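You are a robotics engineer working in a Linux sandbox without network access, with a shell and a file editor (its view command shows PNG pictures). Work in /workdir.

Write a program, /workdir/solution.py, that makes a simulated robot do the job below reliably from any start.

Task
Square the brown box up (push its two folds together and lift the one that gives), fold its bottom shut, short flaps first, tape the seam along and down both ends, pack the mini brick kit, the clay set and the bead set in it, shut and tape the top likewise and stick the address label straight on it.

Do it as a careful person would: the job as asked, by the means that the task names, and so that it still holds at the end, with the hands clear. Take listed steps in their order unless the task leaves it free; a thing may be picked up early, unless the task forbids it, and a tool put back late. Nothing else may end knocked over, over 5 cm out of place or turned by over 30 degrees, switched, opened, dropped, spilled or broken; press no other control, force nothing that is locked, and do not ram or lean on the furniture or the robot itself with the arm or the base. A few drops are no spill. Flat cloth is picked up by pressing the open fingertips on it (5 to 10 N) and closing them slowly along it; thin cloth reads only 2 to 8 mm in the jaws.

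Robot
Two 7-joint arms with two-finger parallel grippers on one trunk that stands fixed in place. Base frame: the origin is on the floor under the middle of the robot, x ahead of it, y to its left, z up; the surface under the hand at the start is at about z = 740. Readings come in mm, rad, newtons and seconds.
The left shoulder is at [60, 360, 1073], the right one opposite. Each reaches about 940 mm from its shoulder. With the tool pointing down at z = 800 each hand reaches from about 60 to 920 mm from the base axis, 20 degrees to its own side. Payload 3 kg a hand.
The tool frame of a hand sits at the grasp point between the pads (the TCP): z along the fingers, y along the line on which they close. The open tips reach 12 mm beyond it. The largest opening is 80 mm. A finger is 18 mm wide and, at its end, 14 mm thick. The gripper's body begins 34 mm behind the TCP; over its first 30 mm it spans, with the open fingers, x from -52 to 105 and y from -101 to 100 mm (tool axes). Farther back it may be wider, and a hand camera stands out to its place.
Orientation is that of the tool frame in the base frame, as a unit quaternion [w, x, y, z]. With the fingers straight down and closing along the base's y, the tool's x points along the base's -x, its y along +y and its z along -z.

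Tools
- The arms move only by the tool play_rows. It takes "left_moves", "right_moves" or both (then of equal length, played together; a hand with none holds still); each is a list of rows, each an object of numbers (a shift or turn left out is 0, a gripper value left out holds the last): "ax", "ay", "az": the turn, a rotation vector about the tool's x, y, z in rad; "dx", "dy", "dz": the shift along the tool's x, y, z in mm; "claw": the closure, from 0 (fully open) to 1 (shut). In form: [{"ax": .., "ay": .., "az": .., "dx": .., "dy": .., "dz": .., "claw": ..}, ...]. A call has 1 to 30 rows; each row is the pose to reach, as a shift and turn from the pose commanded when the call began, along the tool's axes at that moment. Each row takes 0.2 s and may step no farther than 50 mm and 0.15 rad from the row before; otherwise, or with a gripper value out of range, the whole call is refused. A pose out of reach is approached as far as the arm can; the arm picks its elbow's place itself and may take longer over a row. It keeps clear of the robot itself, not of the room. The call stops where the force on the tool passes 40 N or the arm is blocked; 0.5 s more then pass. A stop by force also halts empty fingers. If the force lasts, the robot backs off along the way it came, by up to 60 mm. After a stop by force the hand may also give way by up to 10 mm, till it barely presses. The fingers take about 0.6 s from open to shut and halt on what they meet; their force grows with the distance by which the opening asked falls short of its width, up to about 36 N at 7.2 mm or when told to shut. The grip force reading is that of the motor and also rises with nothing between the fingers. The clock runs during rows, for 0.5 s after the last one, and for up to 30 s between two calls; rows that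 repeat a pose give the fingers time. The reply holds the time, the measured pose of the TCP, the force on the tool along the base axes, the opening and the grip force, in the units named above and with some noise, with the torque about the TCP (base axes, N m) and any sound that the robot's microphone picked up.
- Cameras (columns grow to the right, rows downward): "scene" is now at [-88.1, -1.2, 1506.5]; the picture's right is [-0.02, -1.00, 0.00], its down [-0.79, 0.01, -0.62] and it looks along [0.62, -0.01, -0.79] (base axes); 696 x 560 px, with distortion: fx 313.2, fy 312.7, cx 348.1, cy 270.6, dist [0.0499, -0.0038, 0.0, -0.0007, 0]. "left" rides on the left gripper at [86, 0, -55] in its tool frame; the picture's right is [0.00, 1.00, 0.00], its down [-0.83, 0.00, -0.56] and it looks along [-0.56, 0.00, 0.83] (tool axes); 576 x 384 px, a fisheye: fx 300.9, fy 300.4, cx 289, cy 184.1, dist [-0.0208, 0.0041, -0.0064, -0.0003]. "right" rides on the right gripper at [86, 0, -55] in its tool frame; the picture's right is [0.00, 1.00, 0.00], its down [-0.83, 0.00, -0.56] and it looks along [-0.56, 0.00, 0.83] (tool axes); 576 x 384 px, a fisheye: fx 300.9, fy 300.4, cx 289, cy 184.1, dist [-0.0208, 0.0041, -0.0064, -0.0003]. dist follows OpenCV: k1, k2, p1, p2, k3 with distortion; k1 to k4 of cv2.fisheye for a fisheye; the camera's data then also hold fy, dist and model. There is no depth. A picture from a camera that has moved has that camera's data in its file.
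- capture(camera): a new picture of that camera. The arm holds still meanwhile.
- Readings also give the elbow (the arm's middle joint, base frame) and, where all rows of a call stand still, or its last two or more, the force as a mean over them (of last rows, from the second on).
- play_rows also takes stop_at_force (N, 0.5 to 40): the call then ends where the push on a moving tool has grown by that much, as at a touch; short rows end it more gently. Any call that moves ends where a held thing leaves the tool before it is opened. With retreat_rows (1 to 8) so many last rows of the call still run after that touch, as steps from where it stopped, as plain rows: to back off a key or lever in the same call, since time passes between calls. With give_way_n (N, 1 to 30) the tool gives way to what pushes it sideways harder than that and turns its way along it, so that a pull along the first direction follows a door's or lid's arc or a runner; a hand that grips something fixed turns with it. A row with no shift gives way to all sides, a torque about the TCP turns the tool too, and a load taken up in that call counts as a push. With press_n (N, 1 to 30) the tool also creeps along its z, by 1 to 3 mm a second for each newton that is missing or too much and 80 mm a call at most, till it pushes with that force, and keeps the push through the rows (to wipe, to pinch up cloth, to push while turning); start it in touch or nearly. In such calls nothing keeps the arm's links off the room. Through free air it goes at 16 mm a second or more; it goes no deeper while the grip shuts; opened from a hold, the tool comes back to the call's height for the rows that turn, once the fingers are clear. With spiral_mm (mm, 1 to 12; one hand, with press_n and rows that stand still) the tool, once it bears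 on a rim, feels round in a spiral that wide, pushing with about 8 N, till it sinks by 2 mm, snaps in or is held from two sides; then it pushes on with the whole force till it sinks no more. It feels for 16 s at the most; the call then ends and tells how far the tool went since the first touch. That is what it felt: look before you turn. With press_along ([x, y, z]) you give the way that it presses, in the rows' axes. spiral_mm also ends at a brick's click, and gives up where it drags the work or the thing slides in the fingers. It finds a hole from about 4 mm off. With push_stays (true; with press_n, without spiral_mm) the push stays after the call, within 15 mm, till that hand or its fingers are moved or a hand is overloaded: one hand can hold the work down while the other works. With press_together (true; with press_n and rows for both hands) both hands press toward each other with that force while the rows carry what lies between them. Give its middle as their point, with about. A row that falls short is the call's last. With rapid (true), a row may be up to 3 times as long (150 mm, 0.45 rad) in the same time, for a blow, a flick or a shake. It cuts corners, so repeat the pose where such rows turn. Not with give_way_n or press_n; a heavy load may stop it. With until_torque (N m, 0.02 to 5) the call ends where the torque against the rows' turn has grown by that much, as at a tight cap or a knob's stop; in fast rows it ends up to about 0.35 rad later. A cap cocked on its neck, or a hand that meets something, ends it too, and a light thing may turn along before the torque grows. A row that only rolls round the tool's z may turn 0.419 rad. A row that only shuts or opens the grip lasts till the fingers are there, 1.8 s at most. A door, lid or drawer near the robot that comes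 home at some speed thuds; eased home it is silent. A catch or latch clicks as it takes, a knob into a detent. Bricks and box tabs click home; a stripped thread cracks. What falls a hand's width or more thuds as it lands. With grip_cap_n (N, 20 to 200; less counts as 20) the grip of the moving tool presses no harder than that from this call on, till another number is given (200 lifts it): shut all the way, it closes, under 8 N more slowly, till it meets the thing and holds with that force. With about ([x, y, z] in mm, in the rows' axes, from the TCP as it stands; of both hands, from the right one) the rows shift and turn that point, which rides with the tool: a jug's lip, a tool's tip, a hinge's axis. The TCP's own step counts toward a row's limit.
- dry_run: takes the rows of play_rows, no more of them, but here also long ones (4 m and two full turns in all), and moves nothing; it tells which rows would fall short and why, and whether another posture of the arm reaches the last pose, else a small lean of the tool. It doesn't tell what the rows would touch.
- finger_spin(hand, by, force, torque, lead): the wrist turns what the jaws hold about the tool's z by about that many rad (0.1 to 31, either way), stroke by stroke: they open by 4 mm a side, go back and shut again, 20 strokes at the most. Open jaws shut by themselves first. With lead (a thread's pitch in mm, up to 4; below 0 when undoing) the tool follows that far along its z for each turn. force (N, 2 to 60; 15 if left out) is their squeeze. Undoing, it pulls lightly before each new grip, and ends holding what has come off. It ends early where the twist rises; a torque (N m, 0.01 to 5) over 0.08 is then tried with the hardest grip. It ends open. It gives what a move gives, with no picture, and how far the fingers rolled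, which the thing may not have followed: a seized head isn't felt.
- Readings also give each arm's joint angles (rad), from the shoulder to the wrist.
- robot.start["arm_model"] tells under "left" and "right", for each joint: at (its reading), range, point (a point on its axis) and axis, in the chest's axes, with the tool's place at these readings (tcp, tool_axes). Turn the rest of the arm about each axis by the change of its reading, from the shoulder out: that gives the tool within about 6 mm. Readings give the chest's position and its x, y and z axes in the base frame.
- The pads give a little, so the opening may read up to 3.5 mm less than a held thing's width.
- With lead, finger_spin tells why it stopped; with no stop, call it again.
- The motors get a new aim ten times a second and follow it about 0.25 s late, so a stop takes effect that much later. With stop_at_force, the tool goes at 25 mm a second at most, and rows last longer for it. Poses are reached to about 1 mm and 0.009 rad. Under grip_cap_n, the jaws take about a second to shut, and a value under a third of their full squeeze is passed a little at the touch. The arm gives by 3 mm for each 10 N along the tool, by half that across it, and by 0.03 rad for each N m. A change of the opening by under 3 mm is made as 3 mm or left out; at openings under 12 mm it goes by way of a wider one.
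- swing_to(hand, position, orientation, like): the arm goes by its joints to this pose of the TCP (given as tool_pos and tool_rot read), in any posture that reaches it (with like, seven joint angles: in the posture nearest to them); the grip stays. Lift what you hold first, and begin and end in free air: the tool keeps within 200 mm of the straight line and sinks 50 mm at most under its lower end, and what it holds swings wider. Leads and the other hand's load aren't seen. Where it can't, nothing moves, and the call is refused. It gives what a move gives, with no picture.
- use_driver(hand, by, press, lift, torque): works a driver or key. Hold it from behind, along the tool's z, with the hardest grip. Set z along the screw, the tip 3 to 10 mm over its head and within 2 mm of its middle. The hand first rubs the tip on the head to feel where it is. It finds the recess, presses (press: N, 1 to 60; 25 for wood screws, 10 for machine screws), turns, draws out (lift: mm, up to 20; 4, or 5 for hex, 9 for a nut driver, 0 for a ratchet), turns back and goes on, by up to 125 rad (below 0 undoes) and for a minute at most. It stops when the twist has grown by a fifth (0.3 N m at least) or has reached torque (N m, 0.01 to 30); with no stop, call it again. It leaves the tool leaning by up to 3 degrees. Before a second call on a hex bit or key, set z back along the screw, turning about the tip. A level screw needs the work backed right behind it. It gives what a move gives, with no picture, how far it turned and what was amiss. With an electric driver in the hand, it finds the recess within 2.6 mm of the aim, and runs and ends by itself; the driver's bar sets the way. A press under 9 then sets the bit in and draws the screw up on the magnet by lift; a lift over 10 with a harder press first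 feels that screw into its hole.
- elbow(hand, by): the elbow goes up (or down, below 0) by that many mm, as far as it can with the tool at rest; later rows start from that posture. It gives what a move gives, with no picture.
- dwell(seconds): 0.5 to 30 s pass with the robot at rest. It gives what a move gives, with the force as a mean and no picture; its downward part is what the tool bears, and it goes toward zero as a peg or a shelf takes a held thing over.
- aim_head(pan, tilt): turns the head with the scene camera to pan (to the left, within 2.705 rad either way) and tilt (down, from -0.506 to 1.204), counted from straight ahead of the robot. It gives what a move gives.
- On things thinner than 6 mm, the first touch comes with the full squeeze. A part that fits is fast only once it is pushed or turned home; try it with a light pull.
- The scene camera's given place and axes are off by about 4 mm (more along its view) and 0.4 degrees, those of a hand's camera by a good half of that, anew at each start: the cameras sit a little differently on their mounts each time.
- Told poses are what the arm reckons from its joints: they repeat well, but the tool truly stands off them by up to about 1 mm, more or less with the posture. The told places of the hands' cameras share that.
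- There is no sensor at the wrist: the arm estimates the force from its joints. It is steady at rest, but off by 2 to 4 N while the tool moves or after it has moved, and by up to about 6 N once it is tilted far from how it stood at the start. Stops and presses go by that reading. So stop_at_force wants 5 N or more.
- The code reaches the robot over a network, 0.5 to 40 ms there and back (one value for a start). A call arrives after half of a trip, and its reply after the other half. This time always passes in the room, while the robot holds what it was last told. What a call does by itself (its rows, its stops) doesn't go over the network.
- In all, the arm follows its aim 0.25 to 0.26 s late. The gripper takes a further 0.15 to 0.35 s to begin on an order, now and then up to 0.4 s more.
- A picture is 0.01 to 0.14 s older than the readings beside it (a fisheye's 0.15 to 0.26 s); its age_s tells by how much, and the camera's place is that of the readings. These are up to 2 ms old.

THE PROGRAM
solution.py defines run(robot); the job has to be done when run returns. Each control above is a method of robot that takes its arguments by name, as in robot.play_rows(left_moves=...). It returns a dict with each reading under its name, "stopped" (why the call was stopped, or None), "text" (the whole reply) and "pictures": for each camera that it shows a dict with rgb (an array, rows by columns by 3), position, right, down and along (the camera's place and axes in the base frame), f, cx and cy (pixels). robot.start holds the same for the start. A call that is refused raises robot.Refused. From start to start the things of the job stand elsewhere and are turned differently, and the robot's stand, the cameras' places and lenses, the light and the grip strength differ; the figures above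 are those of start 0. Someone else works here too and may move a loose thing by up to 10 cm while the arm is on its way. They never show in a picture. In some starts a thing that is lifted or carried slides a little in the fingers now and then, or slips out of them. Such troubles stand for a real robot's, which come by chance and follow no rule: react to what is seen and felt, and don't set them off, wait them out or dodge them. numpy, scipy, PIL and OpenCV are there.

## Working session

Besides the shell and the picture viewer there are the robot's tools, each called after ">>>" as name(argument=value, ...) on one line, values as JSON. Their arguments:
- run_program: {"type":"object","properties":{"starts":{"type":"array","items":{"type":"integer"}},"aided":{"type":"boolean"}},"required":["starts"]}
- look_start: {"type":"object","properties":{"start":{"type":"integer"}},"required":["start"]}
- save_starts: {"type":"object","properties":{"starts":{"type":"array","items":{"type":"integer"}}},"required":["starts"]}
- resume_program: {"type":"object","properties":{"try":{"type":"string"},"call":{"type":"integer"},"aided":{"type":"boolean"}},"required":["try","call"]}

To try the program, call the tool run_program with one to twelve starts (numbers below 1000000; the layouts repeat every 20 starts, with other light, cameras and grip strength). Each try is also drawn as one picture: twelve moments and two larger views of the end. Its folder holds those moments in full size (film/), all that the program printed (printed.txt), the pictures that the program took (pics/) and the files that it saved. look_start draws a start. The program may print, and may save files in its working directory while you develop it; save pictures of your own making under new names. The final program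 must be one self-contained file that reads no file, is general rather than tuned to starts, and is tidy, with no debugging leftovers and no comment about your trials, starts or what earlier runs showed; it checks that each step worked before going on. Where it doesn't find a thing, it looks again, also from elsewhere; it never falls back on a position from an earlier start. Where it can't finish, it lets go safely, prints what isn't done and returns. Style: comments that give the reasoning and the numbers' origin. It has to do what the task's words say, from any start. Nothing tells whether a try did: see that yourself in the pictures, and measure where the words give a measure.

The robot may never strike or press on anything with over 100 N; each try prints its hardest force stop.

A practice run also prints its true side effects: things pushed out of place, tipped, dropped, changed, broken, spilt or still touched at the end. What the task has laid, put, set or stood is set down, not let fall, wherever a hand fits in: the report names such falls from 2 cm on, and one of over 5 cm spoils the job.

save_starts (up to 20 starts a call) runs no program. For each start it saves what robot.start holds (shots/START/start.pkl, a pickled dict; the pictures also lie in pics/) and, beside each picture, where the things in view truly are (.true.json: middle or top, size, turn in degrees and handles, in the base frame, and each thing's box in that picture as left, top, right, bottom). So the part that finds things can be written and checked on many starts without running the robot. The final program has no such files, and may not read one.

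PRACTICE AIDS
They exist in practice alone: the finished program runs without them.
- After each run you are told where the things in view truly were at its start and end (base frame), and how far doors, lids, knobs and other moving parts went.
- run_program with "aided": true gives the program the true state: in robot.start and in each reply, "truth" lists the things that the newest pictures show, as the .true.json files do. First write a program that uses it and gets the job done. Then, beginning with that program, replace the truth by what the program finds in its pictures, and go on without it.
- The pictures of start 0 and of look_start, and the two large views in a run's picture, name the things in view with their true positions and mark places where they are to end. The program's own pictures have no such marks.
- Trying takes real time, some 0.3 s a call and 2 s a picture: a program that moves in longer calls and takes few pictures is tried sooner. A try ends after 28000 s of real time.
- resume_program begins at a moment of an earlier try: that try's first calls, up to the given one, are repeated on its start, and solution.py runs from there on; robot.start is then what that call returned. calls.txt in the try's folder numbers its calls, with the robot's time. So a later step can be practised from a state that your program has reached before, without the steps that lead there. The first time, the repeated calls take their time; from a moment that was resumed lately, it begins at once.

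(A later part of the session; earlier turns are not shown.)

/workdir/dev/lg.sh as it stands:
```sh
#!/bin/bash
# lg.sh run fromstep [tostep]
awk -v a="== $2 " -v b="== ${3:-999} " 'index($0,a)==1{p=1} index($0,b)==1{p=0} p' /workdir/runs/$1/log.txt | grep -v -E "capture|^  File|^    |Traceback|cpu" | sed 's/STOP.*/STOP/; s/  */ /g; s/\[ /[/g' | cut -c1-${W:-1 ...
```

>>> run_program(starts=[25,27,33,35,41,42,43,44,48,49,57,59], aided=true)

```text
start 25: the program ran to its end; ended at 598 s after 518 calls; force stops 0; side effects: none; picture: runs/055_start25/film.png
truly, at the start (base frame, mm): brown box middle [586.0, -205.0, 742.0], turned -80.0 degrees; mini brick kit middle [379.0, 90.0, 760.0], turned -93.0 degrees; brown box inside top [542.0, -212.0, 828.0], turned -80.0 degrees; clay set middle [461.0, 76.0, 760.0], turned 92.0 degrees; bead set middle [769.0, 16.0, 757.0], turned 0.0 degrees; address label middle [601.0, 133.0, 815.0], turned -104.0 degrees; label feeder middle [627.0, 127.0, 777.0], turned -104.0 degrees; brown box back bottom flap middle [522.0, -388.0, 752.0], turned to 0.0 degrees (shut 90.0, open 0.0); brown box back wall middle [615.0, -372.0, 752.0], turned to 178.0 degrees (shut 90.0, open 0.0); brown box front bottom flap middle [494.0, -220.0, 742.0], turned to 0.0 degrees (shut 90.0, open 0.0); brown box back top flap middle [707.0, -357.0, 752.0], turned to 0.0 degrees (shut 90.0, open 0.0); brown box left bottom flap middle [492.0, -185.0, 749.0], turned to 0.0 degrees (shut 90.0, open 0.0); brown box left wall middle [581.0, -170.0, 749.0], turned to 2.0 degrees (shut 90.0, open 0.0); red tape gun middle [592.0, -583.0, 769.0], turned 21.0 degrees; brown box front top flap middle [679.0, -189.0, 742.0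], turned to 0.0 degrees (shut 90.0, open 0.0); brown box left top flap middle [669.0, -155.0, 749.0], turned to 0.0 degrees (shut 90.0, open 0.0)
truly, at the end (base frame, mm): brown box middle [517.0, -221.0, 792.0], turned -119.0 degrees; mini brick kit middle [410.0, -166.0, 767.0], turned -119.0 degrees; brown box inside top [441.0, -178.0, 748.0], turned -119.0 degrees; clay set middle [466.0, -195.0, 767.0], turned 61.0 degrees; bead set middle [862.0, -21.0, 757.0], turned 0.0 degrees; address label middle [601.0, 133.0, 815.0], turned -104.0 degrees; brown box right top flap middle [381.0, -286.0, 882.0], turned to -0.0 degrees (shut 90.0, open 0.0); brown box front top flap middle [554.0, -241.0, 850.0], turned to -81.0 degrees (shut 90.0, open 0.0); brown box right wall middle [381.0, -286.0, 792.0], turned to 88.8 degrees (shut 90.0, open 0.0); brown box left top flap middle [500.0, -73.0, 882.0], turned to 0.0 degrees (shut 90.0, open 0.0); label feeder middle [627.0, 127.0, 777.0], turned -104.0 degrees; red tape gun middle [590.0, -583.0, 769.0], turned 21.0 degrees
truly, parts that move: brown box back bottom flap turns from 90 (shut) to 0 (open) degrees: 0 at the start, 0 to 90.5 on the way, 90 at the end; brown box back wall turns from 90 (shut) to 0 (open) degrees: 178 at the start, 45 to 178 on the way, 91.2 at the end; brown box front bottom flap turns from 90 (shut) to 0 (open) degrees: 0 at the start, 0 to 90.4 on the way, 90.2 at the end; brown box back top flap turns from 90 (shut) to 0 (open) degrees: 0 at the start, -83.3 to 7 on the way, -83.1 at the end; brown box left bottom flap turns from 90 (shut) to 0 (open) degrees: 0 at the start, 0 to 163 on the way, 89.9 at the end; brown box left wall turns from 90 (shut) to 0 (open) degrees: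 2 at the start, 2 to 135 on the way, 88.8 at the end; brown box front top flap turns from 90 (shut) to 0 (open) degrees: 0 at the start, -81.6 to 1.6 on the way, -81 at the end; brown box left top flap turns from 90 (shut) to 0 (open) degrees: 0 at the start, 0 to 0 on the way, 0 at the end
[19 pack_set call 458] Could not pack the bead set: the arms find no posture for the next step.
[19 pack_set call 486] Could not pack the bead set: the arms find no posture for the next step.
[19 pack_set call 514] Could not pack the bead set: the arms find no posture for the next step.
Not done: pack the bead set; fold the top's short flaps; shut and tape the top; put the tape gun back; stick the label on; press the label on.

start 27: the program ran to its end; ended at 786 s after 624 calls; force stops 0; side effects: none; picture: runs/055_start27/film.png
truly, at the start (base frame, mm): brown box middle [470.0, -155.0, 742.0], turned -90.0 degrees; mini brick kit middle [314.0, 197.0, 760.0], turned 87.0 degrees; brown box inside top [425.0, -155.0, 828.0], turned -90.0 degrees; clay set middle [426.0, 196.0, 760.0], turned -67.0 degrees; bead set middle [692.0, -53.0, 757.0], turned 8.0 degrees; address label middle [570.0, 120.0, 815.0], turned -90.0 degrees; label feeder middle [596.0, 120.0, 777.0], turned -90.0 degrees; brown box back top flap middle [564.0, -325.0, 752.0], turned to 0.0 degrees (shut 90.0, open 0.0); brown box front top flap middle [564.0, -155.0, 742.0], turned to 0.0 degrees (shut 90.0, open 0.0); brown box left top flap middle [560.0, -120.0, 749.0], turned to 0.0 degrees (shut 90.0, open 0.0); brown box back wall middle [470.0, -325.0, 752.0], turned to 178.0 degrees (shut 90.0, open 0.0); brown box left wall middle [470.0, -120.0, 749.0], turned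 to 2.0 degrees (shut 90.0, open 0.0); brown box back bottom flap middle [376.0, -325.0, 752.0], turned to 0.0 degrees (shut 90.0, open 0.0); brown box left bottom flap middle [380.0, -120.0, 749.0], turned to 0.0 degrees (shut 90.0, open 0.0); box leaflet middle [869.0, -260.0, 873.0], turned -90.0 degrees; brown box front bottom flap middle [376.0, -155.0, 742.0], turned to 0.0 degrees (shut 90.0, open 0.0)
truly, at the end (base frame, mm): brown box middle [513.0, -171.0, 792.0], turned -113.0 degrees; address label middle [394.0, -123.0, 845.0], turned 157.0 degrees; brown box left top flap middle [465.0, -67.0, 839.0], turned to 89.9 degrees (shut 90.0, open 0.0); brown box right top flap middle [400.0, -210.0, 839.0], turned to 89.9 degrees (shut 90.0, open 0.0); brown box left wall middle [481.0, -27.0, 792.0], turned to 88.5 degrees (shut 90.0, open 0.0); brown box back top flap middle [392.0, -123.0, 843.0], turned to 90.2 degrees (shut 90.0, open 0.0); brown box front top flap middle [473.0, -154.0, 843.0], turned to 90.2 degrees (shut 90.0, open 0.0); label feeder middle [596.0, 120.0, 777.0], turned -90.0 degrees; brown box right wall middle [384.0, -251.0, 792.0], turned to 88.5 degrees (shut 90.0, open 0.0); red tape gun middle [482.0, -588.0, 769.0], turned 12.0 degrees; brown box back wall middle [352.0, -106.0, 792.0], turned to 91.5 degrees (shut 90.0, open 0.0)
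truly, parts that move: brown box back top flap turns from 90 (shut) to 0 (open) degrees: 0 at the start, -82.8 to 90.3 on the way, 90.2 at the end; brown box front top flap turns from 90 (shut) to 0 (open) degrees: 0 at the start, -81.3 to 90.5 on the way, 90.2 at the end; brown box left top flap turns from 90 (shut) to 0 (open) degrees: 0 at the start, 0 to 118.8 on the way, 89.9 at the end; brown box back wall turns from 90 (shut) to 0 (open) degrees: 178 at the start, 45.5 to 178 on the way, 91.5 at the end; brown box left wall turns from 90 (shut) to 0 (open) degrees: 2 at the start, 2 to 134.5 on the way, 88.5 at the end; brown box back bottom flap turns from 90 (shut) to 0 (open) degrees: 0 at the start, 0 to 90.4 on the way, 90 at the end; brown box left bottom flap turns from 90 (shut) to 0 (open) degrees: 0 at the start, 0 to 164.6 on the way, 89.7 at the end; brown box front bottom flap turns from 90 (shut) to 0 (open) degrees: 0 at the start, 0 to 90.4 on the way, 90 at the end
The box is packed, taped and labelled.

start 33: the program ran to its end; ended at 820 s after 656 calls; force stops 0; side effects: none; picture: runs/055_start33/film.png
truly, at the start (base frame, mm): brown box middle [470.0, -55.0, 742.0], turned -90.0 degrees; mini brick kit middle [432.0, 252.0, 760.0], turned 28.0 degrees; brown box inside top [425.0, -55.0, 828.0], turned -90.0 degrees; clay set middle [683.0, -29.0, 760.0], turned 62.0 degrees; bead set middle [690.0, -221.0, 757.0], turned 65.0 degrees; address label middle [570.0, 220.0, 815.0], turned -90.0 degrees; label feeder middle [596.0, 220.0, 777.0], turned -90.0 degrees; brown box back wall middle [470.0, -225.0, 752.0], turned to 178.0 degrees (shut 90.0, open 0.0); brown box back top flap middle [564.0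, -225.0, 752.0], turned to 0.0 degrees (shut 90.0, open 0.0); brown box front top flap middle [564.0, -55.0, 742.0], turned to 0.0 degrees (shut 90.0, open 0.0); brown box back bottom flap middle [376.0, -225.0, 752.0], turned to 0.0 degrees (shut 90.0, open 0.0); brown box left wall middle [470.0, -20.0, 749.0], turned to 2.0 degrees (shut 90.0, open 0.0); brown box left top flap middle [560.0, -20.0, 749.0], turned to 0.0 degrees (shut 90.0, open 0.0); brown box front bottom flap middle [376.0, -55.0, 742.0], turned to 0.0 degrees (shut 90.0, open 0.0); brown box left bottom flap middle [380.0, -20.0, 749.0], turned to 0.0 degrees (shut 90.0, open 0.0); box leaflet middle [869.0, -160.0, 873.0], turned -90.0 degrees
truly, at the end (base frame, mm): brown box middle [510.0, -170.0, 792.0], turned -112.0 degrees; address label middle [375.0, -138.0, 845.0], turned 158.0 degrees; brown box left top flap middle [459.0, -68.0, 839.0], turned to 89.9 degrees (shut 90.0, open 0.0); brown box right top flap middle [399.0, -213.0, 839.0], turned to 89.9 degrees (shut 90.0, open 0.0); brown box left wall middle [474.0, -27.0, 792.0], turned to 88.2 degrees (shut 90.0, open 0.0); brown box front top flap middle [470.0, -154.0, 843.0], turned to 90.2 degrees (shut 90.0, open 0.0); brown box back top flap middle [387.0, -127.0, 843.0], turned to 90.2 degrees (shut 90.0, open 0.0); red tape gun middle [478.0, -497.0, 769.0], turned 11.0 degrees; brown box right wall middle [384.0, -254.0, 792.0], turned to 88.2 degrees (shut 90.0, open 0.0); label feeder middle [596.0, 220.0, 777.0], turned -90.0 degrees; brown box back wall middle [347.0, -111.0, 792.0], turned to 91.8 degrees (shut 90.0, open 0.0)
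truly, parts that move: brown box back wall turns from 90 (shut) to 0 (open) degrees: 178 at the start, 45.5 to 178 on the way, 91.8 at the end; brown box back top flap turns from 90 (shut) to 0 (open) degrees: 0 at the start, -82.5 to 90.3 on the way, 90.2 at the end; brown box front top flap turns from 90 (shut) to 0 (open) degrees: 0 at the start, -81.9 to 90.4 on the way, 90.2 at the end; brown box back bottom flap turns from 90 (shut) to 0 (open) degrees: 0 at the start, 0 to 90.4 on the way, 90 at the end; brown box left wall turns from 90 (shut) to 0 (open) degrees: 2 at the start, 2 to 134.5 on the way, 88.2 at the end; brown box left top flap turns from 90 (shut) to 0 (open) degrees: 0 at the start, -0.1 to 117.4 on the way, 89.9 at the end; brown box front bottom flap turns from 90 (shut) to 0 (open) degrees: 0 at the start, 0 to 90.4 on the way, 90 at the end; brown box left bottom flap turns from 90 (shut) to 0 (open) degrees: 0 at the start, 0 to 162.7 on the way, 89.7 at the end
The box is packed, taped and labelled.

start 35: the program ran to its end; ended at 804 s after 629 calls; force stops 0; side effects: none; picture: runs/055_start35/film.png
truly, at the start (base frame, mm): brown box middle [420.0, -55.0, 742.0], turned -90.0 degrees; mini brick kit middle [308.0, 217.0, 760.0], turned 74.0 degrees; brown box inside top [375.0, -55.0, 828.0], turned -90.0 degrees; clay set middle [408.0, 239.0, 760.0], turned 96.0 degrees; bead set middle [647.0, -61.0, 757.0], turned 80.0 degrees; address label middle [520.0, 220.0, 815.0], turned -90.0 degrees; label feeder middle [546.0, 220.0, 777.0], turned -90.0 degrees; box leaflet middle [819.0, -160.0, 873.0], turned -90.0 degrees; brown box back top flap middle [514.0, -225.0, 752.0], turned to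 0.0 degrees (shut 90.0, open 0.0); brown box front top flap middle [514.0, -55.0, 742.0], turned to 0.0 degrees (shut 90.0, open 0.0); brown box left top flap middle [510.0, -20.0, 749.0], turned to 0.0 degrees (shut 90.0, open 0.0); brown box back wall middle [420.0, -225.0, 752.0], turned to 178.0 degrees (shut 90.0, open 0.0); brown box left wall middle [420.0, -20.0, 749.0], turned to 2.0 degrees (shut 90.0, open 0.0)
truly, at the end (base frame, mm): brown box middle [508.0, -179.0, 792.0], turned -112.0 degrees; mini brick kit middle [392.0, -138.0, 767.0], turned 70.0 degrees; clay set middle [453.0, -162.0, 767.0], turned 69.0 degrees; bead set middle [425.0, -150.0, 804.0], turned 159.0 degrees; address label middle [520.0, 220.0, 815.0], turned -90.0 degrees; red tape gun middle [423.0, -493.0, 769.0], turned 11.0 degrees; brown box right wall middle [381.0, -262.0, 792.0], turned to 88.6 degrees (shut 90.0, open 0.0); brown box right top flap middle [396.0, -221.0, 839.0], turned to 90.0 degrees (shut 90.0, open 0.0); brown box back top flap middle [385.0, -134.0, 843.0], turned to 90.3 degrees (shut 90.0, open 0.0); brown box right bottom flap middle [396.0, -221.0, 745.0], turned to 89.7 degrees (shut 90.0, open 0.0); brown box front top flap middle [468.0, -163.0, 843.0], turned to 90.2 degrees (shut 90.0, open 0.0); brown box left top flap middle [457.0, -76.0, 839.0], turned to 90.0 degrees (shut 90.0, open 0.0); brown box back wall middle [345.0, -118.0, 792.0], turned to 91.4 degrees (shut 90.0, open 0.0); brown box front bottom flap middle [468.0, -163.0, 742.0], turned to 90.0 degrees (shut 90.0, open 0.0); brown box left wall middle [472.0, -36.0, 792.0], turned to 88.6 degrees (shut 90.0, open 0.0); brown box back bottom flap middle [385.0, -134.0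, 742.0], turned to 90.0 degrees (shut 90.0, open 0.0)
truly, parts that move: brown box back top flap turns from 90 (shut) to 0 (open) degrees: 0 at the start, -82.9 to 90.3 on the way, 90.3 at the end; brown box front top flap turns from 90 (shut) to 0 (open) degrees: 0 at the start, -82.1 to 90.5 on the way, 90.2 at the end; brown box left top flap turns from 90 (shut) to 0 (open) degrees: 0 at the start, 0 to 116.3 on the way, 90 at the end; brown box back wall turns from 90 (shut) to 0 (open) degrees: 178 at the start, 45.2 to 178 on the way, 91.4 at the end; brown box left wall turns from 90 (shut) to 0 (open) degrees: 2 at the start, 2 to 134.8 on the way, 88.6 at the end; brown box left bottom flap turns from 90 (shut) to 0 (open) degrees: 0 at the start, 0 to 163.5 on the way, 89.7 at the end; brown box front bottom flap turns from 90 (shut) to 0 (open) degrees: 0 at the start, 0 to 90.4 on the way, 90 at the end; brown box back bottom flap turns from 90 (shut) to 0 (open) degrees: 0 at the start, 0 to 90.5 on the way, 90 at the end
[28 stick_label call 615] Could not stick the label on: a pose was out of reach.
Could not stick the label on: a pose was out of reach.
Could not stick the label on: a pose was out of reach.
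Not done: stick the label on; press the label on.

start 41: the program ran to its end; ended at 800 s after 636 calls; force stops 0; side effects: none; picture: runs/055_start41/film.png
truly, at the start (base frame, mm): brown box middle [470.0, -105.0, 742.0], turned -90.0 degrees; mini brick kit middle [340.0, 155.0, 760.0], turned -90.0 degrees; brown box inside top [425.0, -105.0, 828.0], turned -90.0 degrees; clay set middle [461.0, 236.0, 760.0], turned 102.0 degrees; bead set middle [687.0, -248.0, 757.0], turned -170.0 degrees; address label middle [570.0, 170.0, 815.0], turned -90.0 degrees; label feeder middle [596.0, 170.0, 777.0], turned -90.0 degrees; brown box back wall middle [470.0, -275.0, 752.0], turned to 178.0 degrees (shut 90.0, open 0.0); brown box back top flap middle [564.0, -275.0, 752.0], turned to 0.0 degrees (shut 90.0, open 0.0); brown box back bottom flap middle [376.0, -275.0, 752.0], turned to 0.0 degrees (shut 90.0, open 0.0); brown box front top flap middle [564.0, -105.0, 742.0], turned to 0.0 degrees (shut 90.0, open 0.0); brown box left wall middle [470.0, -70.0, 749.0], turned to 2.0 degrees (shut 90.0, open 0.0); brown box left top flap middle [560.0, -70.0, 749.0], turned to 0.0 degrees (shut 90.0, open 0.0); brown box front bottom flap middle [376.0, -105.0, 742.0], turned to 0.0 degrees (shut 90.0, open 0.0); brown box left bottom flap middle [380.0, -70.0, 749.0], turned to 0.0 degrees (shut 90.0, open 0.0); red tape gun middle [479.0, -546.0, 769.0], turned 10.0 degrees
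truly, at the end (base frame, mm): brown box middle [512.0, -178.0, 792.0], turned -112.0 degrees; address label middle [391.0, -137.0, 845.0], turned 158.0 degrees; brown box left top flap middle [461.0, -76.0, 839.0], turned to 89.9 degrees (shut 90.0, open 0.0); brown box right top flap middle [401.0, -221.0, 839.0], turned to 89.9 degrees (shut 90.0, open 0.0); brown box left wall middle [476.0, -35.0, 792.0], turned to 88.4 degrees (shut 90.0, open 0.0); brown box front top flap middle [472.0, -162.0, 843.0], turned to 90.2 degrees (shut 90.0, open 0.0); brown box right wall middle [385.0, -261.0, 792.0], turned to 88.4 degrees (shut 90.0, open 0.0); brown box back top flap middle [389.0, -134.0, 843.0], turned to 90.2 degrees (shut 90.0, open 0.0); label feeder middle [596.0, 170.0, 777.0], turned -90.0 degrees; red tape gun middle [480.0, -540.0, 769.0], turned 11.0 degrees; brown box back wall middle [349.0, -118.0, 792.0], turned to 91.6 degrees (shut 90.0, open 0.0)
truly, parts that move: brown box back wall turns from 90 (shut) to 0 (open) degrees: 178 at the start, 45.1 to 178 on the way, 91.6 at the end; brown box back top flap turns from 90 (shut) to 0 (open) degrees: 0 at the start, -82.6 to 90.3 on the way, 90.2 at the end; brown box back bottom flap turns from 90 (shut) to 0 (open) degrees: 0 at the start, 0 to 90.4 on the way, 90 at the end; brown box front top flap turns from 90 (shut) to 0 (open) degrees: 0 at the start, -81.5 to 90.5 on the way, 90.2 at the end; brown box left wall turns from 90 (shut) to 0 (open) degrees: 2 at the start, 2 to 134.9 on the way, 88.4 at the end; brown box left top flap turns from 90 (shut) to 0 (open) degrees: 0 at the start, -0.1 to 121.4 on the way, 89.9 at the end; brown box front bottom flap turns from 90 (shut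) to 0 (open) degrees: 0 at the start, 0 to 90.4 on the way, 90 at the end; brown box left bottom flap turns from 90 (shut) to 0 (open) degrees: 0 at the start, 0 to 163.8 on the way, 89.8 at the end
The box is packed, taped and labelled.

start 42: the program ran to its end; ended at 860 s after 766 calls; force stops 0; side effects: none; picture: runs/055_start42/film.png
truly, at the start (base frame, mm): brown box middle [465.0, -77.0, 742.0], turned -67.0 degrees; mini brick kit middle [387.0, 266.0, 760.0], turned -78.0 degrees; brown box inside top [424.0, -94.0, 828.0], turned -67.0 degrees; clay set middle [476.0, 159.0, 760.0], turned 91.0 degrees; bead set middle [718.0, -201.0, 757.0], turned 91.0 degrees; address label middle [573.0, 281.0, 815.0], turned -93.0 degrees; brown box back top flap middle [617.0, -198.0, 752.0], turned to 0.0 degrees (shut 90.0, open 0.0); brown box back wall middle [531.0, -234.0, 752.0], turned to 178.0 degrees (shut 90.0, open 0.0); red tape gun middle [535.0, -435.0, 769.0], turned 13.0 degrees; brown box back bottom flap middle [444.0, -270.0, 752.0], turned to 0.0 degrees (shut 90.0, open 0.0); label feeder middle [598.0, 280.0, 777.0], turned -93.0 degrees; brown box front top flap middle [552.0, -41.0, 742.0], turned to 0.0 degrees (shut 90.0, open 0.0); box leaflet middle [905.0, -122.0, 873.0], turned -78.0 degrees; brown box left top flap middle [534.0, -10.0, 749.0], turned to 0.0 degrees (shut 90.0, open 0.0); brown box left wall middle [451.0, -45.0, 749.0], turned to 2.0 degrees (shut 90.0, open 0.0); brown box front bottom flap middle [379.0, -113.0, 742.0], turned to 0.0 degrees (shut 90.0, open 0.0)
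truly, at the end (base frame, mm): brown box middle [511.0, -179.0, 792.0], turned -112.0 degrees; mini brick kit middle [399.0, -138.0, 767.0], turned -112.0 degrees; brown box inside top [430.0, -147.0, 748.0], turned -112.0 degrees; clay set middle [478.0, 238.0, 760.0], turned 91.0 degrees; bead set middle [718.0, -201.0, 757.0], turned 91.0 degrees; address label middle [572.0, 282.0, 815.0], turned -93.0 degrees; brown box left top flap middle [475.0, -35.0, 882.0], turned to -0.0 degrees (shut 90.0, open 0.0); brown box right top flap middle [384.0, -261.0, 882.0], turned to 0.0 degrees (shut 90.0, open 0.0); red tape gun middle [534.0, -434.0, 769.0], turned 13.0 degrees; brown box front top flap middle [550.0, -196.0, 850.0], turned to -80.7 degrees (shut 90.0, open 0.0); brown box left wall middle [475.0, -35.0, 792.0], turned to 88.9 degrees (shut 90.0, open 0.0); brown box back top flap middle [309.0, -101.0, 849.0], turned to -81.5 degrees (shut 90.0, open 0.0); brown box right wall middle [383.0, -261.0, 792.0], turned to 88.9 degrees (shut 90.0, open 0.0); label feeder middle [598.0, 280.0, 777.0], turned -93.0 degrees
truly, parts that move: brown box back top flap turns from 90 (shut) to 0 (open) degrees: 0 at the start, -82.8 to 6.1 on the way, -81.5 at the end; brown box back wall turns from 90 (shut) to 0 (open) degrees: 178 at the start, 45.2 to 178 on the way, 91.1 at the end; brown box back bottom flap turns from 90 (shut) to 0 (open) degrees: 0 at the start, 0 to 90.6 on the way, 90.1 at the end; brown box front top flap turns from 90 (shut) to 0 (open) degrees: 0 at the start, -81 to 1.4 on the way, -80.7 at the end; brown box left top flap turns from 90 (shut) to 0 (open) degrees: 0 at the start, 0 to 0 on the way, -0 at the end; brown box left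 wall turns from 90 (shut) to 0 (open) degrees: 2 at the start, 2 to 134.8 on the way, 88.9 at the end; brown box front bottom flap turns from 90 (shut) to 0 (open) degrees: 0 at the start, 0 to 90.5 on the way, 90.3 at the end; brown box left bottom flap turns from 90 (shut) to 0 (open) degrees: 0 at the start, 0 to 166.4 on the way, 90 at the end
[1 reach_folds call 89] Could not square the box up: the clay set could not be picked up.
[18 pack_set call 560] Could not pack the clay set: the clay set could not be picked up.
[18 pack_set call 659] Could not pack the clay set: the clay set could not be picked up.
[18 pack_set call 758] Could not pack the clay set: the clay set could not be picked up.
Not done: pack the clay set; pack the bead set; fold the top's short flaps; shut and tape the top; put the tape gun back; stick the label on; press the label on.

start 43: the program ran to its end; ended at 845 s after 677 calls; force stops 0; side effects: none; picture: runs/055_start43/film.png
truly, at the start (base frame, mm): brown box middle [483.0, -57.0, 742.0], turned -88.0 degrees; mini brick kit middle [353.0, 167.0, 760.0], turned 92.0 degrees; brown box inside top [439.0, -59.0, 828.0], turned -88.0 degrees; clay set middle [493.0, 230.0, 760.0], turned -121.0 degrees; bead set middle [692.0, -80.0, 757.0], turned 34.0 degrees; address label middle [640.0, 151.0, 815.0], turned -90.0 degrees; brown box back wall middle [490.0, -227.0, 752.0], turned to 178.0 degrees (shut 90.0, open 0.0); brown box back bottom flap middle [397.0, -231.0, 752.0], turned to 0.0 degrees (shut 90.0, open 0.0); brown box back top flap middle [584.0, -223.0, 752.0], turned to 0.0 degrees (shut 90.0, open 0.0); brown box front bottom flap middle [389.0, -61.0, 742.0], turned to 0.0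 degrees (shut 90.0, open 0.0); brown box left wall middle [482.0, -22.0, 749.0], turned to 2.0 degrees (shut 90.0, open 0.0); brown box front top flap middle [577.0, -53.0, 742.0], turned to 0.0 degrees (shut 90.0, open 0.0); brown box left bottom flap middle [392.0, -26.0, 749.0], turned to 0.0 degrees (shut 90.0, open 0.0); brown box left top flap middle [572.0, -18.0, 749.0], turned to 0.0 degrees (shut 90.0, open 0.0); label feeder middle [666.0, 151.0, 777.0], turned -90.0 degrees; red tape gun middle [554.0, -445.0, 769.0], turned -8.0 degrees
truly, at the end (base frame, mm): brown box middle [500.0, -172.0, 792.0], turned -113.0 degrees; address label middle [378.0, -124.0, 845.0], turned 157.0 degrees; brown box left top flap middle [450.0, -68.0, 839.0], turned to 89.9 degrees (shut 90.0, open 0.0); brown box right top flap middle [387.0, -213.0, 839.0], turned to 89.9 degrees (shut 90.0, open 0.0); brown box left wall middle [466.0, -28.0, 792.0], turned to 88.6 degrees (shut 90.0, open 0.0); brown box front top flap middle [460.0, -156.0, 843.0], turned to 90.2 degrees (shut 90.0, open 0.0); brown box back top flap middle [378.0, -125.0, 843.0], turned to 90.2 degrees (shut 90.0, open 0.0); brown box right wall middle [371.0, -253.0, 792.0], turned to 88.6 degrees (shut 90.0, open 0.0); red tape gun middle [561.0, -440.0, 769.0], turned -7.0 degrees; label feeder middle [666.0, 151.0, 777.0], turned -90.0 degrees; brown box back wall middle [338.0, -109.0, 792.0], turned to 91.4 degrees (shut 90.0, open 0.0)
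truly, parts that move: brown box back wall turns from 90 (shut) to 0 (open) degrees: 178 at the start, 45.2 to 178 on the way, 91.4 at the end; brown box back bottom flap turns from 90 (shut) to 0 (open) degrees: 0 at the start, 0 to 90.5 on the way, 90 at the end; brown box back top flap turns from 90 (shut) to 0 (open) degrees: 0 at the start, -82.9 to 90.3 on the way, 90.2 at the end; brown box front bottom flap turns from 90 (shut) to 0 (open) degrees: 0 at the start, 0 to 90.4 on the way, 90 at the end; brown box left wall turns from 90 (shut) to 0 (open) degrees: 2 at the start, 2 to 134.8 on the way, 88.6 at the end; brown box front top flap turns from 90 (shut) to 0 (open) degrees: 0 at the start, -80.9 to 90.5 on the way, 90.2 at the end; brown box left bottom flap turns from 90 (shut) to 0 (open) degrees: 0 at the start, 0 to 164.6 on the way, 89.7 at the end; brown box left top flap turns from 90 (shut) to 0 (open) degrees: 0 at the start, 0 to 120.7 on the way, 89.9 at the end
The box is packed, taped and labelled.

start 44: the program ran to its end; ended at 797 s after 642 calls; force stops 0; side effects: none; picture: runs/055_start44/film.png
truly, at the start (base frame, mm): brown box middle [492.0, -159.0, 742.0], turned -87.0 degrees; mini brick kit middle [485.0, 158.0, 760.0], turned -93.0 degrees; brown box inside top [447.0, -162.0, 828.0], turned -87.0 degrees; clay set middle [589.0, 257.0, 760.0], turned 79.0 degrees; bead set middle [775.0, -167.0, 757.0], turned -148.0 degrees; address label middle [647.0, 69.0, 815.0], turned -76.0 degrees; label feeder middle [672.0, 76.0, 777.0], turned -76.0 degrees; brown box back top flap middle [594.0, -325.0, 752.0], turned to 0.0 degrees (shut 90.0, open 0.0); brown box back wall middle [500.0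, -329.0, 752.0], turned to 178.0 degrees (shut 90.0, open 0.0); brown box back bottom flap middle [407.0, -334.0, 752.0], turned to 0.0 degrees (shut 90.0, open 0.0); brown box front top flap middle [586.0, -155.0, 742.0], turned to 0.0 degrees (shut 90.0, open 0.0); brown box left top flap middle [580.0, -120.0, 749.0], turned to 0.0 degrees (shut 90.0, open 0.0); brown box left wall middle [490.0, -124.0, 749.0], turned to 2.0 degrees (shut 90.0, open 0.0); red tape gun middle [679.0, -551.0, 769.0], turned 14.0 degrees; brown box front bottom flap middle [398.0, -164.0, 742.0], turned to 0.0 degrees (shut 90.0, open 0.0); brown box left bottom flap middle [400.0, -129.0, 749.0], turned to 0.0 degrees (shut 90.0, open 0.0)
truly, at the end (base frame, mm): brown box middle [538.0, -179.0, 792.0], turned -112.0 degrees; address label middle [408.0, -143.0, 845.0], turned 160.0 degrees; brown box left top flap middle [487.0, -77.0, 839.0], turned to 89.9 degrees (shut 90.0, open 0.0); brown box right top flap middle [426.0, -222.0, 839.0], turned to 89.9 degrees (shut 90.0, open 0.0); brown box left wall middle [502.0, -36.0, 792.0], turned to 88.3 degrees (shut 90.0, open 0.0); brown box front top flap middle [498.0, -163.0, 843.0], turned to 90.2 degrees (shut 90.0, open 0.0); brown box back top flap middle [415.0, -135.0, 843.0], turned to 90.2 degrees (shut 90.0, open 0.0); brown box right wall middle [410.0, -262.0, 792.0], turned to 88.3 degrees (shut 90.0, open 0.0); label feeder middle [672.0, 76.0, 777.0], turned -76.0 degrees; brown box back wall middle [375.0, -119.0, 792.0], turned to 91.7 degrees (shut 90.0, open 0.0); red tape gun middle [672.0, -542.0, 769.0], turned 15.0 degrees
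truly, parts that move: brown box back top flap turns from 90 (shut) to 0 (open) degrees: 0 at the start, -82.7 to 90.3 on the way, 90.2 at the end; brown box back wall turns from 90 (shut) to 0 (open) degrees: 178 at the start, 45.3 to 178 on the way, 91.7 at the end; brown box back bottom flap turns from 90 (shut) to 0 (open) degrees: 0 at the start, 0 to 90.5 on the way, 90 at the end; brown box front top flap turns from 90 (shut) to 0 (open) degrees: 0 at the start, -81.1 to 90.5 on the way, 90.2 at the end; brown box left top flap turns from 90 (shut) to 0 (open) degrees: 0 at the start, 0 to 122.8 on the way, 89.9 at the end; brown box left wall turns from 90 (shut) to 0 (open) degrees: 2 at the start, 2 to 134.7 on the way, 88.3 at the end; brown box front bottom flap turns from 90 (shut) to 0 (open) degrees: 0 at the start, 0 to 90.4 on the way, 90 at the end; brown box left bottom flap turns from 90 (shut) to 0 (open) degrees: 0 at the start, 0 to 165.5 on the way, 89.7 at the end
The box is packed, taped and labelled.

start 48: the program ran to its end; ended at 826 s after 673 calls; force stops 0; side effects: none; picture: runs/055_start48/film.png
truly, at the start (base frame, mm): brown box middle [471.0, -131.0, 742.0], turned -70.0 degrees; mini brick kit middle [467.0, 75.0, 760.0], turned -12.0 degrees; brown box inside top [429.0, -146.0, 828.0], turned -70.0 degrees; clay set middle [505.0, 243.0, 760.0], turned -63.0 degrees; bead set middle [757.0, -34.0, 757.0], turned -101.0 degrees; address label middle [634.0, 149.0, 815.0], turned -87.0 degrees; brown box back wall middle [530.0, -290.0, 752.0], turned to 178.0 degrees (shut 90.0, open 0.0); label feeder middle [660.0, 150.0, 777.0], turned -87.0 degrees; brown box back top flap middle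 [618.0, -257.0, 752.0], turned to 0.0 degrees (shut 90.0, open 0.0); brown box back bottom flap middle [442.0, -323.0, 752.0], turned to 0.0 degrees (shut 90.0, open 0.0); brown box front top flap middle [559.0, -98.0, 742.0], turned to 0.0 degrees (shut 90.0, open 0.0); brown box left wall middle [458.0, -98.0, 749.0], turned to 2.0 degrees (shut 90.0, open 0.0); brown box front bottom flap middle [383.0, -163.0, 742.0], turned to 0.0 degrees (shut 90.0, open 0.0); brown box left top flap middle [543.0, -66.0, 749.0], turned to 0.0 degrees (shut 90.0, open 0.0); brown box left bottom flap middle [374.0, -129.0, 749.0], turned to 0.0 degrees (shut 90.0, open 0.0); red tape gun middle [634.0, -491.0, 769.0], turned 34.0 degrees
truly, at the end (base frame, mm): brown box middle [514.0, -175.0, 792.0], turned -112.0 degrees; address label middle [391.0, -133.0, 845.0], turned 159.0 degrees; brown box left top flap middle [463.0, -71.0, 839.0], turned to 89.9 degrees (shut 90.0, open 0.0); brown box right top flap middle [402.0, -217.0, 839.0], turned to 89.9 degrees (shut 90.0, open 0.0); brown box left wall middle [478.0, -31.0, 792.0], turned to 88.4 degrees (shut 90.0, open 0.0); brown box front top flap middle [474.0, -158.0, 843.0], turned to 90.2 degrees (shut 90.0, open 0.0); brown box right wall middle [387.0, -257.0, 792.0], turned to 88.4 degrees (shut 90.0, open 0.0); brown box back top flap middle [391.0, -130.0, 843.0], turned to 90.2 degrees (shut 90.0, open 0.0); label feeder middle [660.0, 150.0, 777.0], turned -87.0 degrees; red tape gun middle [642.0, -491.0, 769.0], turned 35.0 degrees; brown box back wall middle [351.0, -114.0, 792.0], turned to 91.6 degrees (shut 90.0, open 0.0)
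truly, parts that move: brown box back wall turns from 90 (shut) to 0 (open) degrees: 178 at the start, 45 to 178 on the way, 91.6 at the end; brown box back top flap turns from 90 (shut) to 0 (open) degrees: 0 at the start, -82.6 to 90.3 on the way, 90.2 at the end; brown box back bottom flap turns from 90 (shut) to 0 (open) degrees: 0 at the start, 0 to 90.5 on the way, 90 at the end; brown box front top flap turns from 90 (shut) to 0 (open) degrees: 0 at the start, -82.6 to 90.5 on the way, 90.2 at the end; brown box left wall turns from 90 (shut) to 0 (open) degrees: 2 at the start, 2 to 135 on the way, 88.4 at the end; brown box front bottom flap turns from 90 (shut) to 0 (open) degrees: 0 at the start, 0 to 90.4 on the way, 90 at the end; brown box left top flap turns from 90 (shut) to 0 (open) degrees: 0 at the start, 0 to 118.3 on the way, 89.9 at the end; brown box left bottom flap turns from 90 (shut) to 0 (open) degrees: 0 at the start, 0 to 161.2 on the way, 89.7 at the end
The box is packed, taped and labelled.

start 49: the program ran to its end; ended at 892 s after 711 calls; force stops 0; side effects: none; picture: runs/055_start49/film.png
truly, at the start (base frame, mm): brown box middle [487.0, -73.0, 742.0], turned -112.0 degrees; mini brick kit middle [357.0, 214.0, 760.0], turned -91.0 degrees; brown box inside top [446.0, -57.0, 828.0], turned -112.0 degrees; clay set middle [486.0, 190.0, 760.0], turned -88.0 degrees; bead set middle [703.0, -89.0, 757.0], turned 91.0 degrees; address label middle [609.0, 186.0, 815.0], turned -86.0 degrees; brown box front top flap middle [574.0, -107.0, 742.0], turned to 0.0 degrees (shut 90.0, open 0.0); brown box left top flap middle [584.0, -73.0, 749.0], turned to 0.0 degrees (shut 90.0, open 0.0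); brown box back top flap middle [512.0, -265.0, 752.0], turned to 0.0 degrees (shut 90.0, open 0.0); label feeder middle [635.0, 188.0, 777.0], turned -86.0 degrees; brown box left wall middle [500.0, -40.0, 749.0], turned to 2.0 degrees (shut 90.0, open 0.0); brown box back wall middle [425.0, -231.0, 752.0], turned to 178.0 degrees (shut 90.0, open 0.0); box leaflet middle [880.0, -139.0, 873.0], turned -96.0 degrees; brown box left bottom flap middle [416.0, -7.0, 749.0], turned to 0.0 degrees (shut 90.0, open 0.0); brown box front bottom flap middle [400.0, -38.0, 742.0], turned to 0.0 degrees (shut 90.0, open 0.0); brown box back bottom flap middle [337.0, -196.0, 752.0], turned to 0.0 degrees (shut 90.0, open 0.0)
truly, at the end (base frame, mm): brown box middle [489.0, -176.0, 792.0], turned -112.0 degrees; address label middle [363.0, -140.0, 845.0], turned 159.0 degrees; brown box left top flap middle [438.0, -73.0, 839.0], turned to 89.9 degrees (shut 90.0, open 0.0); brown box right top flap middle [378.0, -218.0, 839.0], turned to 89.9 degrees (shut 90.0, open 0.0); brown box left wall middle [453.0, -32.0, 792.0], turned to 88.5 degrees (shut 90.0, open 0.0); brown box front top flap middle [449.0, -160.0, 843.0], turned to 90.2 degrees (shut 90.0, open 0.0); brown box back top flap middle [367.0, -131.0, 843.0], turned to 90.2 degrees (shut 90.0, open 0.0); brown box right wall middle [363.0, -259.0, 792.0], turned to 88.5 degrees (shut 90.0, open 0.0); red tape gun middle [496.0, -480.0, 769.0], turned 1.0 degrees; label feeder middle [635.0, 188.0, 777.0], turned -86.0 degrees; brown box back wall middle [327.0, -115.0, 792.0], turned to 91.5 degrees (shut 90.0, open 0.0)
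truly, parts that move: brown box front top flap turns from 90 (shut) to 0 (open) degrees: 0 at the start, -81.6 to 90.5 on the way, 90.2 at the end; brown box left top flap turns from 90 (shut) to 0 (open) degrees: 0 at the start, 0 to 121.3 on the way, 89.9 at the end; brown box back top flap turns from 90 (shut) to 0 (open) degrees: 0 at the start, -83 to 90.3 on the way, 90.2 at the end; brown box left wall turns from 90 (shut) to 0 (open) degrees: 2 at the start, 2 to 134.8 on the way, 88.5 at the end; brown box back wall turns from 90 (shut) to 0 (open) degrees: 178 at the start, 45.2 to 178 on the way, 91.5 at the end; brown box left bottom flap turns from 90 (shut) to 0 (open) degrees: 0 at the start, 0 to 163.2 on the way, 89.7 at the end; brown box front bottom flap turns from 90 (shut) to 0 (open) degrees: 0 at the start, 0 to 90.4 on the way, 90 at the end; brown box back bottom flap turns from 90 (shut) to 0 (open) degrees: 0 at the start, 0 to 90.4 on the way, 90 at the end
The box is packed, taped and labelled.

start 57: the program ran to its end; ended at 839 s after 655 calls; force stops 0; side effects: none; picture: runs/055_start57/film.png
truly, at the start (base frame, mm): brown box middle [513.0, -89.0, 742.0], turned -104.0 degrees; mini brick kit middle [374.0, 169.0, 760.0], turned -88.0 degrees; brown box inside top [469.0, -79.0, 828.0], turned -104.0 degrees; clay set middle [485.0, 138.0, 760.0], turned 101.0 degrees; bead set middle [701.0, -311.0, 757.0], turned -66.0 degrees; address label middle [639.0, 183.0, 815.0], turned -117.0 degrees; label feeder middle [662.0, 171.0, 777.0], turned -117.0 degrees; brown box back top flap middle [564.0, -276.0, 752.0], turned to 0.0 degrees (shut 90.0, open 0.0); brown box back wall middle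 [473.0, -254.0, 752.0], turned to 178.0 degrees (shut 90.0, open 0.0); brown box left bottom flap middle [434.0, -34.0, 749.0], turned to 0.0 degrees (shut 90.0, open 0.0); brown box left wall middle [521.0, -55.0, 749.0], turned to 2.0 degrees (shut 90.0, open 0.0); brown box back bottom flap middle [382.0, -232.0, 752.0], turned to 0.0 degrees (shut 90.0, open 0.0); brown box front bottom flap middle [422.0, -67.0, 742.0], turned to 0.0 degrees (shut 90.0, open 0.0); brown box front top flap middle [604.0, -111.0, 742.0], turned to 0.0 degrees (shut 90.0, open 0.0); brown box left top flap middle [608.0, -76.0, 749.0], turned to 0.0 degrees (shut 90.0, open 0.0); red tape gun middle [605.0, -533.0, 769.0], turned 6.0 degrees
truly, at the end (base frame, mm): brown box middle [508.0, -172.0, 792.0], turned -114.0 degrees; address label middle [386.0, -122.0, 845.0], turned 157.0 degrees; brown box left top flap middle [460.0, -68.0, 839.0], turned to 89.9 degrees (shut 90.0, open 0.0); brown box right top flap middle [396.0, -211.0, 839.0], turned to 89.9 degrees (shut 90.0, open 0.0); brown box left wall middle [476.0, -28.0, 792.0], turned to 88.6 degrees (shut 90.0, open 0.0); brown box back top flap middle [387.0, -124.0, 843.0], turned to 90.2 degrees (shut 90.0, open 0.0); brown box front top flap middle [469.0, -155.0, 843.0], turned to 90.2 degrees (shut 90.0, open 0.0); brown box right wall middle [379.0, -251.0, 792.0], turned to 88.6 degrees (shut 90.0, open 0.0); label feeder middle [662.0, 171.0, 777.0], turned -117.0 degrees; brown box back wall middle [347.0, -107.0, 792.0], turned to 91.4 degrees (shut 90.0, open 0.0); red tape gun middle [610.0, -526.0, 769.0], turned 7.0 degrees
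truly, parts that move: brown box back top flap turns from 90 (shut) to 0 (open) degrees: 0 at the start, -82.7 to 90.3 on the way, 90.2 at the end; brown box back wall turns from 90 (shut) to 0 (open) degrees: 178 at the start, 45.4 to 178 on the way, 91.4 at the end; brown box left bottom flap turns from 90 (shut) to 0 (open) degrees: 0 at the start, 0 to 161.9 on the way, 89.7 at the end; brown box left wall turns from 90 (shut) to 0 (open) degrees: 2 at the start, 2 to 134.6 on the way, 88.6 at the end; brown box back bottom flap turns from 90 (shut) to 0 (open) degrees: 0 at the start, 0 to 90.5 on the way, 90 at the end; brown box front bottom flap turns from 90 (shut) to 0 (open) degrees: 0 at the start, 0 to 90.4 on the way, 90 at the end; brown box front top flap turns from 90 (shut) to 0 (open) degrees: 0 at the start, -81.3 to 90.5 on the way, 90.2 at the end; brown box left top flap turns from 90 (shut) to 0 (open) degrees: 0 at the start, 0 to 123.4 on the way, 89.9 at the end
The box is packed, taped and labelled.

start 59: the program ran to its end; ended at 912 s after 737 calls; force stops 0; side effects: none; picture: runs/055_start59/film.png
truly, at the start (base frame, mm): brown box middle [529.0, -124.0, 742.0], turned -111.0 degrees; mini brick kit middle [379.0, 134.0, 760.0], turned -94.0 degrees; brown box inside top [487.0, -109.0, 828.0], turned -111.0 degrees; clay set middle [510.0, 140.0, 760.0], turned -116.0 degrees; bead set middle [772.0, -133.0, 757.0], turned 101.0 degrees; address label middle [702.0, 155.0, 815.0], turned -91.0 degrees; brown box back top flap middle [557.0, -316.0, 752.0], turned to 0.0 degrees (shut 90.0, open 0.0); brown box back wall middle [469.0, -283.0, 752.0], turned to 178.0 degrees (shut 90.0, open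 0.0); brown box back bottom flap middle [381.0, -251.0, 752.0], turned to 0.0 degrees (shut 90.0, open 0.0); brown box front top flap middle [617.0, -157.0, 742.0], turned to 0.0 degrees (shut 90.0, open 0.0); label feeder middle [728.0, 155.0, 777.0], turned -91.0 degrees; brown box left top flap middle [625.0, -123.0, 749.0], turned to 0.0 degrees (shut 90.0, open 0.0); brown box left wall middle [541.0, -91.0, 749.0], turned to 2.0 degrees (shut 90.0, open 0.0); red tape gun middle [581.0, -545.0, 769.0], turned 13.0 degrees; brown box front bottom flap middle [441.0, -91.0, 742.0], turned to 0.0 degrees (shut 90.0, open 0.0); brown box left bottom flap middle [457.0, -60.0, 749.0], turned to 0.0 degrees (shut 90.0, open 0.0)
truly, at the end (base frame, mm): brown box middle [510.0, -175.0, 792.0], turned -112.0 degrees; address label middle [384.0, -131.0, 845.0], turned 158.0 degrees; brown box left top flap middle [459.0, -73.0, 839.0], turned to 89.9 degrees (shut 90.0, open 0.0); brown box right top flap middle [398.0, -218.0, 839.0], turned to 89.9 degrees (shut 90.0, open 0.0); brown box left wall middle [473.0, -33.0, 792.0], turned to 87.9 degrees (shut 90.0, open 0.0); brown box front top flap middle [470.0, -159.0, 843.0], turned to 90.2 degrees (shut 90.0, open 0.0); brown box right wall middle [383.0, -259.0, 792.0], turned to 87.9 degrees (shut 90.0, open 0.0); brown box back top flap middle [387.0, -132.0, 843.0], turned to 90.2 degrees (shut 90.0, open 0.0); red tape gun middle [580.0, -535.0, 769.0], turned 15.0 degrees; brown box back wall middle [347.0, -116.0, 792.0], turned to 92.1 degrees (shut 90.0, open 0.0); label feeder middle [728.0, 155.0, 777.0], turned -91.0 degrees
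truly, parts that move: brown box back top flap turns from 90 (shut) to 0 (open) degrees: 0 at the start, -82.7 to 90.3 on the way, 90.2 at the end; brown box back wall turns from 90 (shut) to 0 (open) degrees: 178 at the start, 45 to 178 on the way, 92.1 at the end; brown box back bottom flap turns from 90 (shut) to 0 (open) degrees: 0 at the start, 0 to 90.4 on the way, 90 at the end; brown box front top flap turns from 90 (shut) to 0 (open) degrees: 0 at the start, -81.3 to 90.4 on the way, 90.2 at the end; brown box left top flap turns from 90 (shut) to 0 (open) degrees: 0 at the start, 0 to 121.2 on the way, 89.9 at the end; brown box left wall turns from 90 (shut) to 0 (open) degrees: 2 at the start, 2 to 135 on the way, 87.9 at the end; brown box front bottom flap turns from 90 (shut) to 0 (open) degrees: 0 at the start, 0 to 90.4 on the way, 90 at the end; brown box left bottom flap turns from 90 (shut) to 0 (open) degrees: 0 at the start, 0 to 163.3 on the way, 89.7 at the end
[7 fetch_gun call 165] Could not shut and tape the bottom: stopped in row 7 (right hand): the held thing left the tool; the commanded pose is now the measured one.
The box is packed, taped and labelled.
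```

```bash
cd /workdir; W=330 dev/lg.sh 055_start35 27 30 | sed 's/box\[.*//' | cut -c1-520 | head -60
```

```text
== 27 return_gun (call 603, 778s)
 #604 779s set_down R[350 -525 885] F[8 -2 -1] w21.8 gun@[-29 17 9] y69 t90 g41 
 #605 782s set_down R[397 -516 784] F[-3 -1 -6] w21.8 gun@[-28 17 9] y11 t1 g42 
 #606 783s feel R[397 -516 782] F[-2 -2 -6] w21.8 gun@[-28 17 9] y11 t0 g41 
 #607 784s feel R[398 -516 780] F[-1 0 -6] w21.8 gun@[-28 18 9] y11 t0 g41 
 #608 785s feel R[398 -516 776] F[-1 0 -7] w21.8 gun@[-28 18 9] y11 t0 g41 
 #609 785s feel R[398 -516 773] F[-2 -1 -4] w21.8 gun@[-28 18 9] y11 t0 g41 
 #610 786s feel R[398 -516 771] F[-1 0 -5] w21.8 gun@[-28 18 8] y11 t0 g41 
 #611 787s feel R[397 -516 769] F[-1 1 -5] w21.8 gun@[-29 18 9] y11 t0 g40 
 #612 788s feel R[397 -516 769] F[-3 -1 2] w21.8 gun@[-29 18 9] y11 t0 g41 
 #613 790s grip R[397 -516 769] F[-2 0 -1] w63.4 
 #614 791s set_down R[397 -515 869] F[-1 -1 -2] w63.4 
== 28 stick_label (call 614, 791s)
 #615 792s rise L[370 -117 935] F[-2 2 -5] w79.9 T[-0.4 -0.6 -0.2] R[397 -516 869] F[-2 -1 -3] w63.4 gap208(13, 10) ql[-0.8 -0.7 2. 2.5 0.4 -0.1 0.6] qr[-2.4 0.8 1.5 2.8 -1.4 0.5 0.2] | right hand out of reach, approached as far as the arm can: row 1 (row 1: the arm would meet the robot's body; short by 41.0 mm and 0.0 rad) 
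<run_path>.Stopped: a pose was out of reach

 #616 793s clear_hands L[370 -117 965] F[-2 2 -4] w79.9 T[-0.2 -0.7 -0.2] 
 #617 794s rise L[370 -117 1000] F[-2 0 -4] w79.9 T[-0.3 -0.5 -0.1] 
 #618 795s grip L[370 -117 1000] F[-2 0 -5] w79.9 T[-0.3 -0.5 -0.1] 
 #619 796s clear_hands R[397 -516 869] F[-2 -1 -2] w63.4 gap209(15, 6) ql[-0.6 -0.6 1.7 2.5 0.4 0. 0.6] qr[-2.4 0.8 1.5 2.8 -1.4 0.5 0.2] | right hand out of reach, approached as far as the arm can: row 1 (row 1: the arm would meet the robot's body; short by 10.0 mm and 0.0 rad) 
 #620 797s rise L[370 -117 1000] F[-2 1 -4] w79.9 T[-0.3 -0.5 -0.2] R[397 -516 869] F[-2 -1 -2] w63.4 gap209(15, 6) ql[-0.6 -0.6 1.7 2.5 0.4 0. 0.6] qr[-2.4 0.8 1.5 2.8 -1.4 0.5 0.2] | right hand out of reach, approached as far as the arm can: row 1 (row 1: the arm would meet the robot's body; short by 40.0 mm and 0.0 rad) 
 #621 798s clear_hands L[370 -117 1030] F[-2 2 -3] w79.9 T[-0.3 -0.4 -0.1] 
 #622 799s rise L[370 -118 1130] F[-2 1 -4] w79.9 T[-0.2 -0.5 -0.2] 
 #623 800s grip L[370 -117 1130] F[-2 1 -4] w79.9 T[-0.3 -0.6 -0.1] 
 #624 801s clear_hands R[397 -516 869] F[-2 -1 -2] w63.4 gap224(15, 6) ql[-0.3 -0.7 1.3 2.4 0.3 0.4 0.5] qr[-2.4 0.8 1.5 2.8 -1.4 0.5 0.2] | right hand out of reach, approached as far as the arm can: row 1 (row 1: the arm would meet the robot's body; short by 8.0 mm and 0.0 rad) 
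 #625 802s rise L[370 -117 1130] F[-2 1 -4] w79.9 T[-0.3 -0.6 -0.1] R[397 -516 869] F[-2 -1 -2] w63.4 gap224(15, 6) ql[-0.3 -0.7 1.3 2.4 0.3 0.4 0.5] qr[-2.4 0.8 1.5 2.8 -1.4 0.5 0.2] | right hand out of reach, approached as far as the arm can: row 1 (row 1: the arm would meet the robot's body; short by 40.0 mm and 0.0 rad) 
 #626 803s clear_hands L[370 -117 1161] F[-2 1 -4] w79.9 T[-0.2 -0.5 -0.2] 
 #627 804s grip L[370 -118 1160] F[-2 1 -4] w79.9 T[-0.3 -0.5 -0.2] 
 #628 804s clear_hands R[397 -516 869] F[-2 -1 -2] w63.4 gap235(15, 6) ql[-0.2 -0.7 1.2 2.3 0.3 0.4 0.5] qr[-2.4 0.8 1.5 2.8 -1.4 0.5 0.2] | right hand out of reach, approached as far as the arm can: row 1 (row 1: the arm would meet the robot's body; short by 8.0 mm and 0.0 rad) 
== end (call 628, 804s)
```

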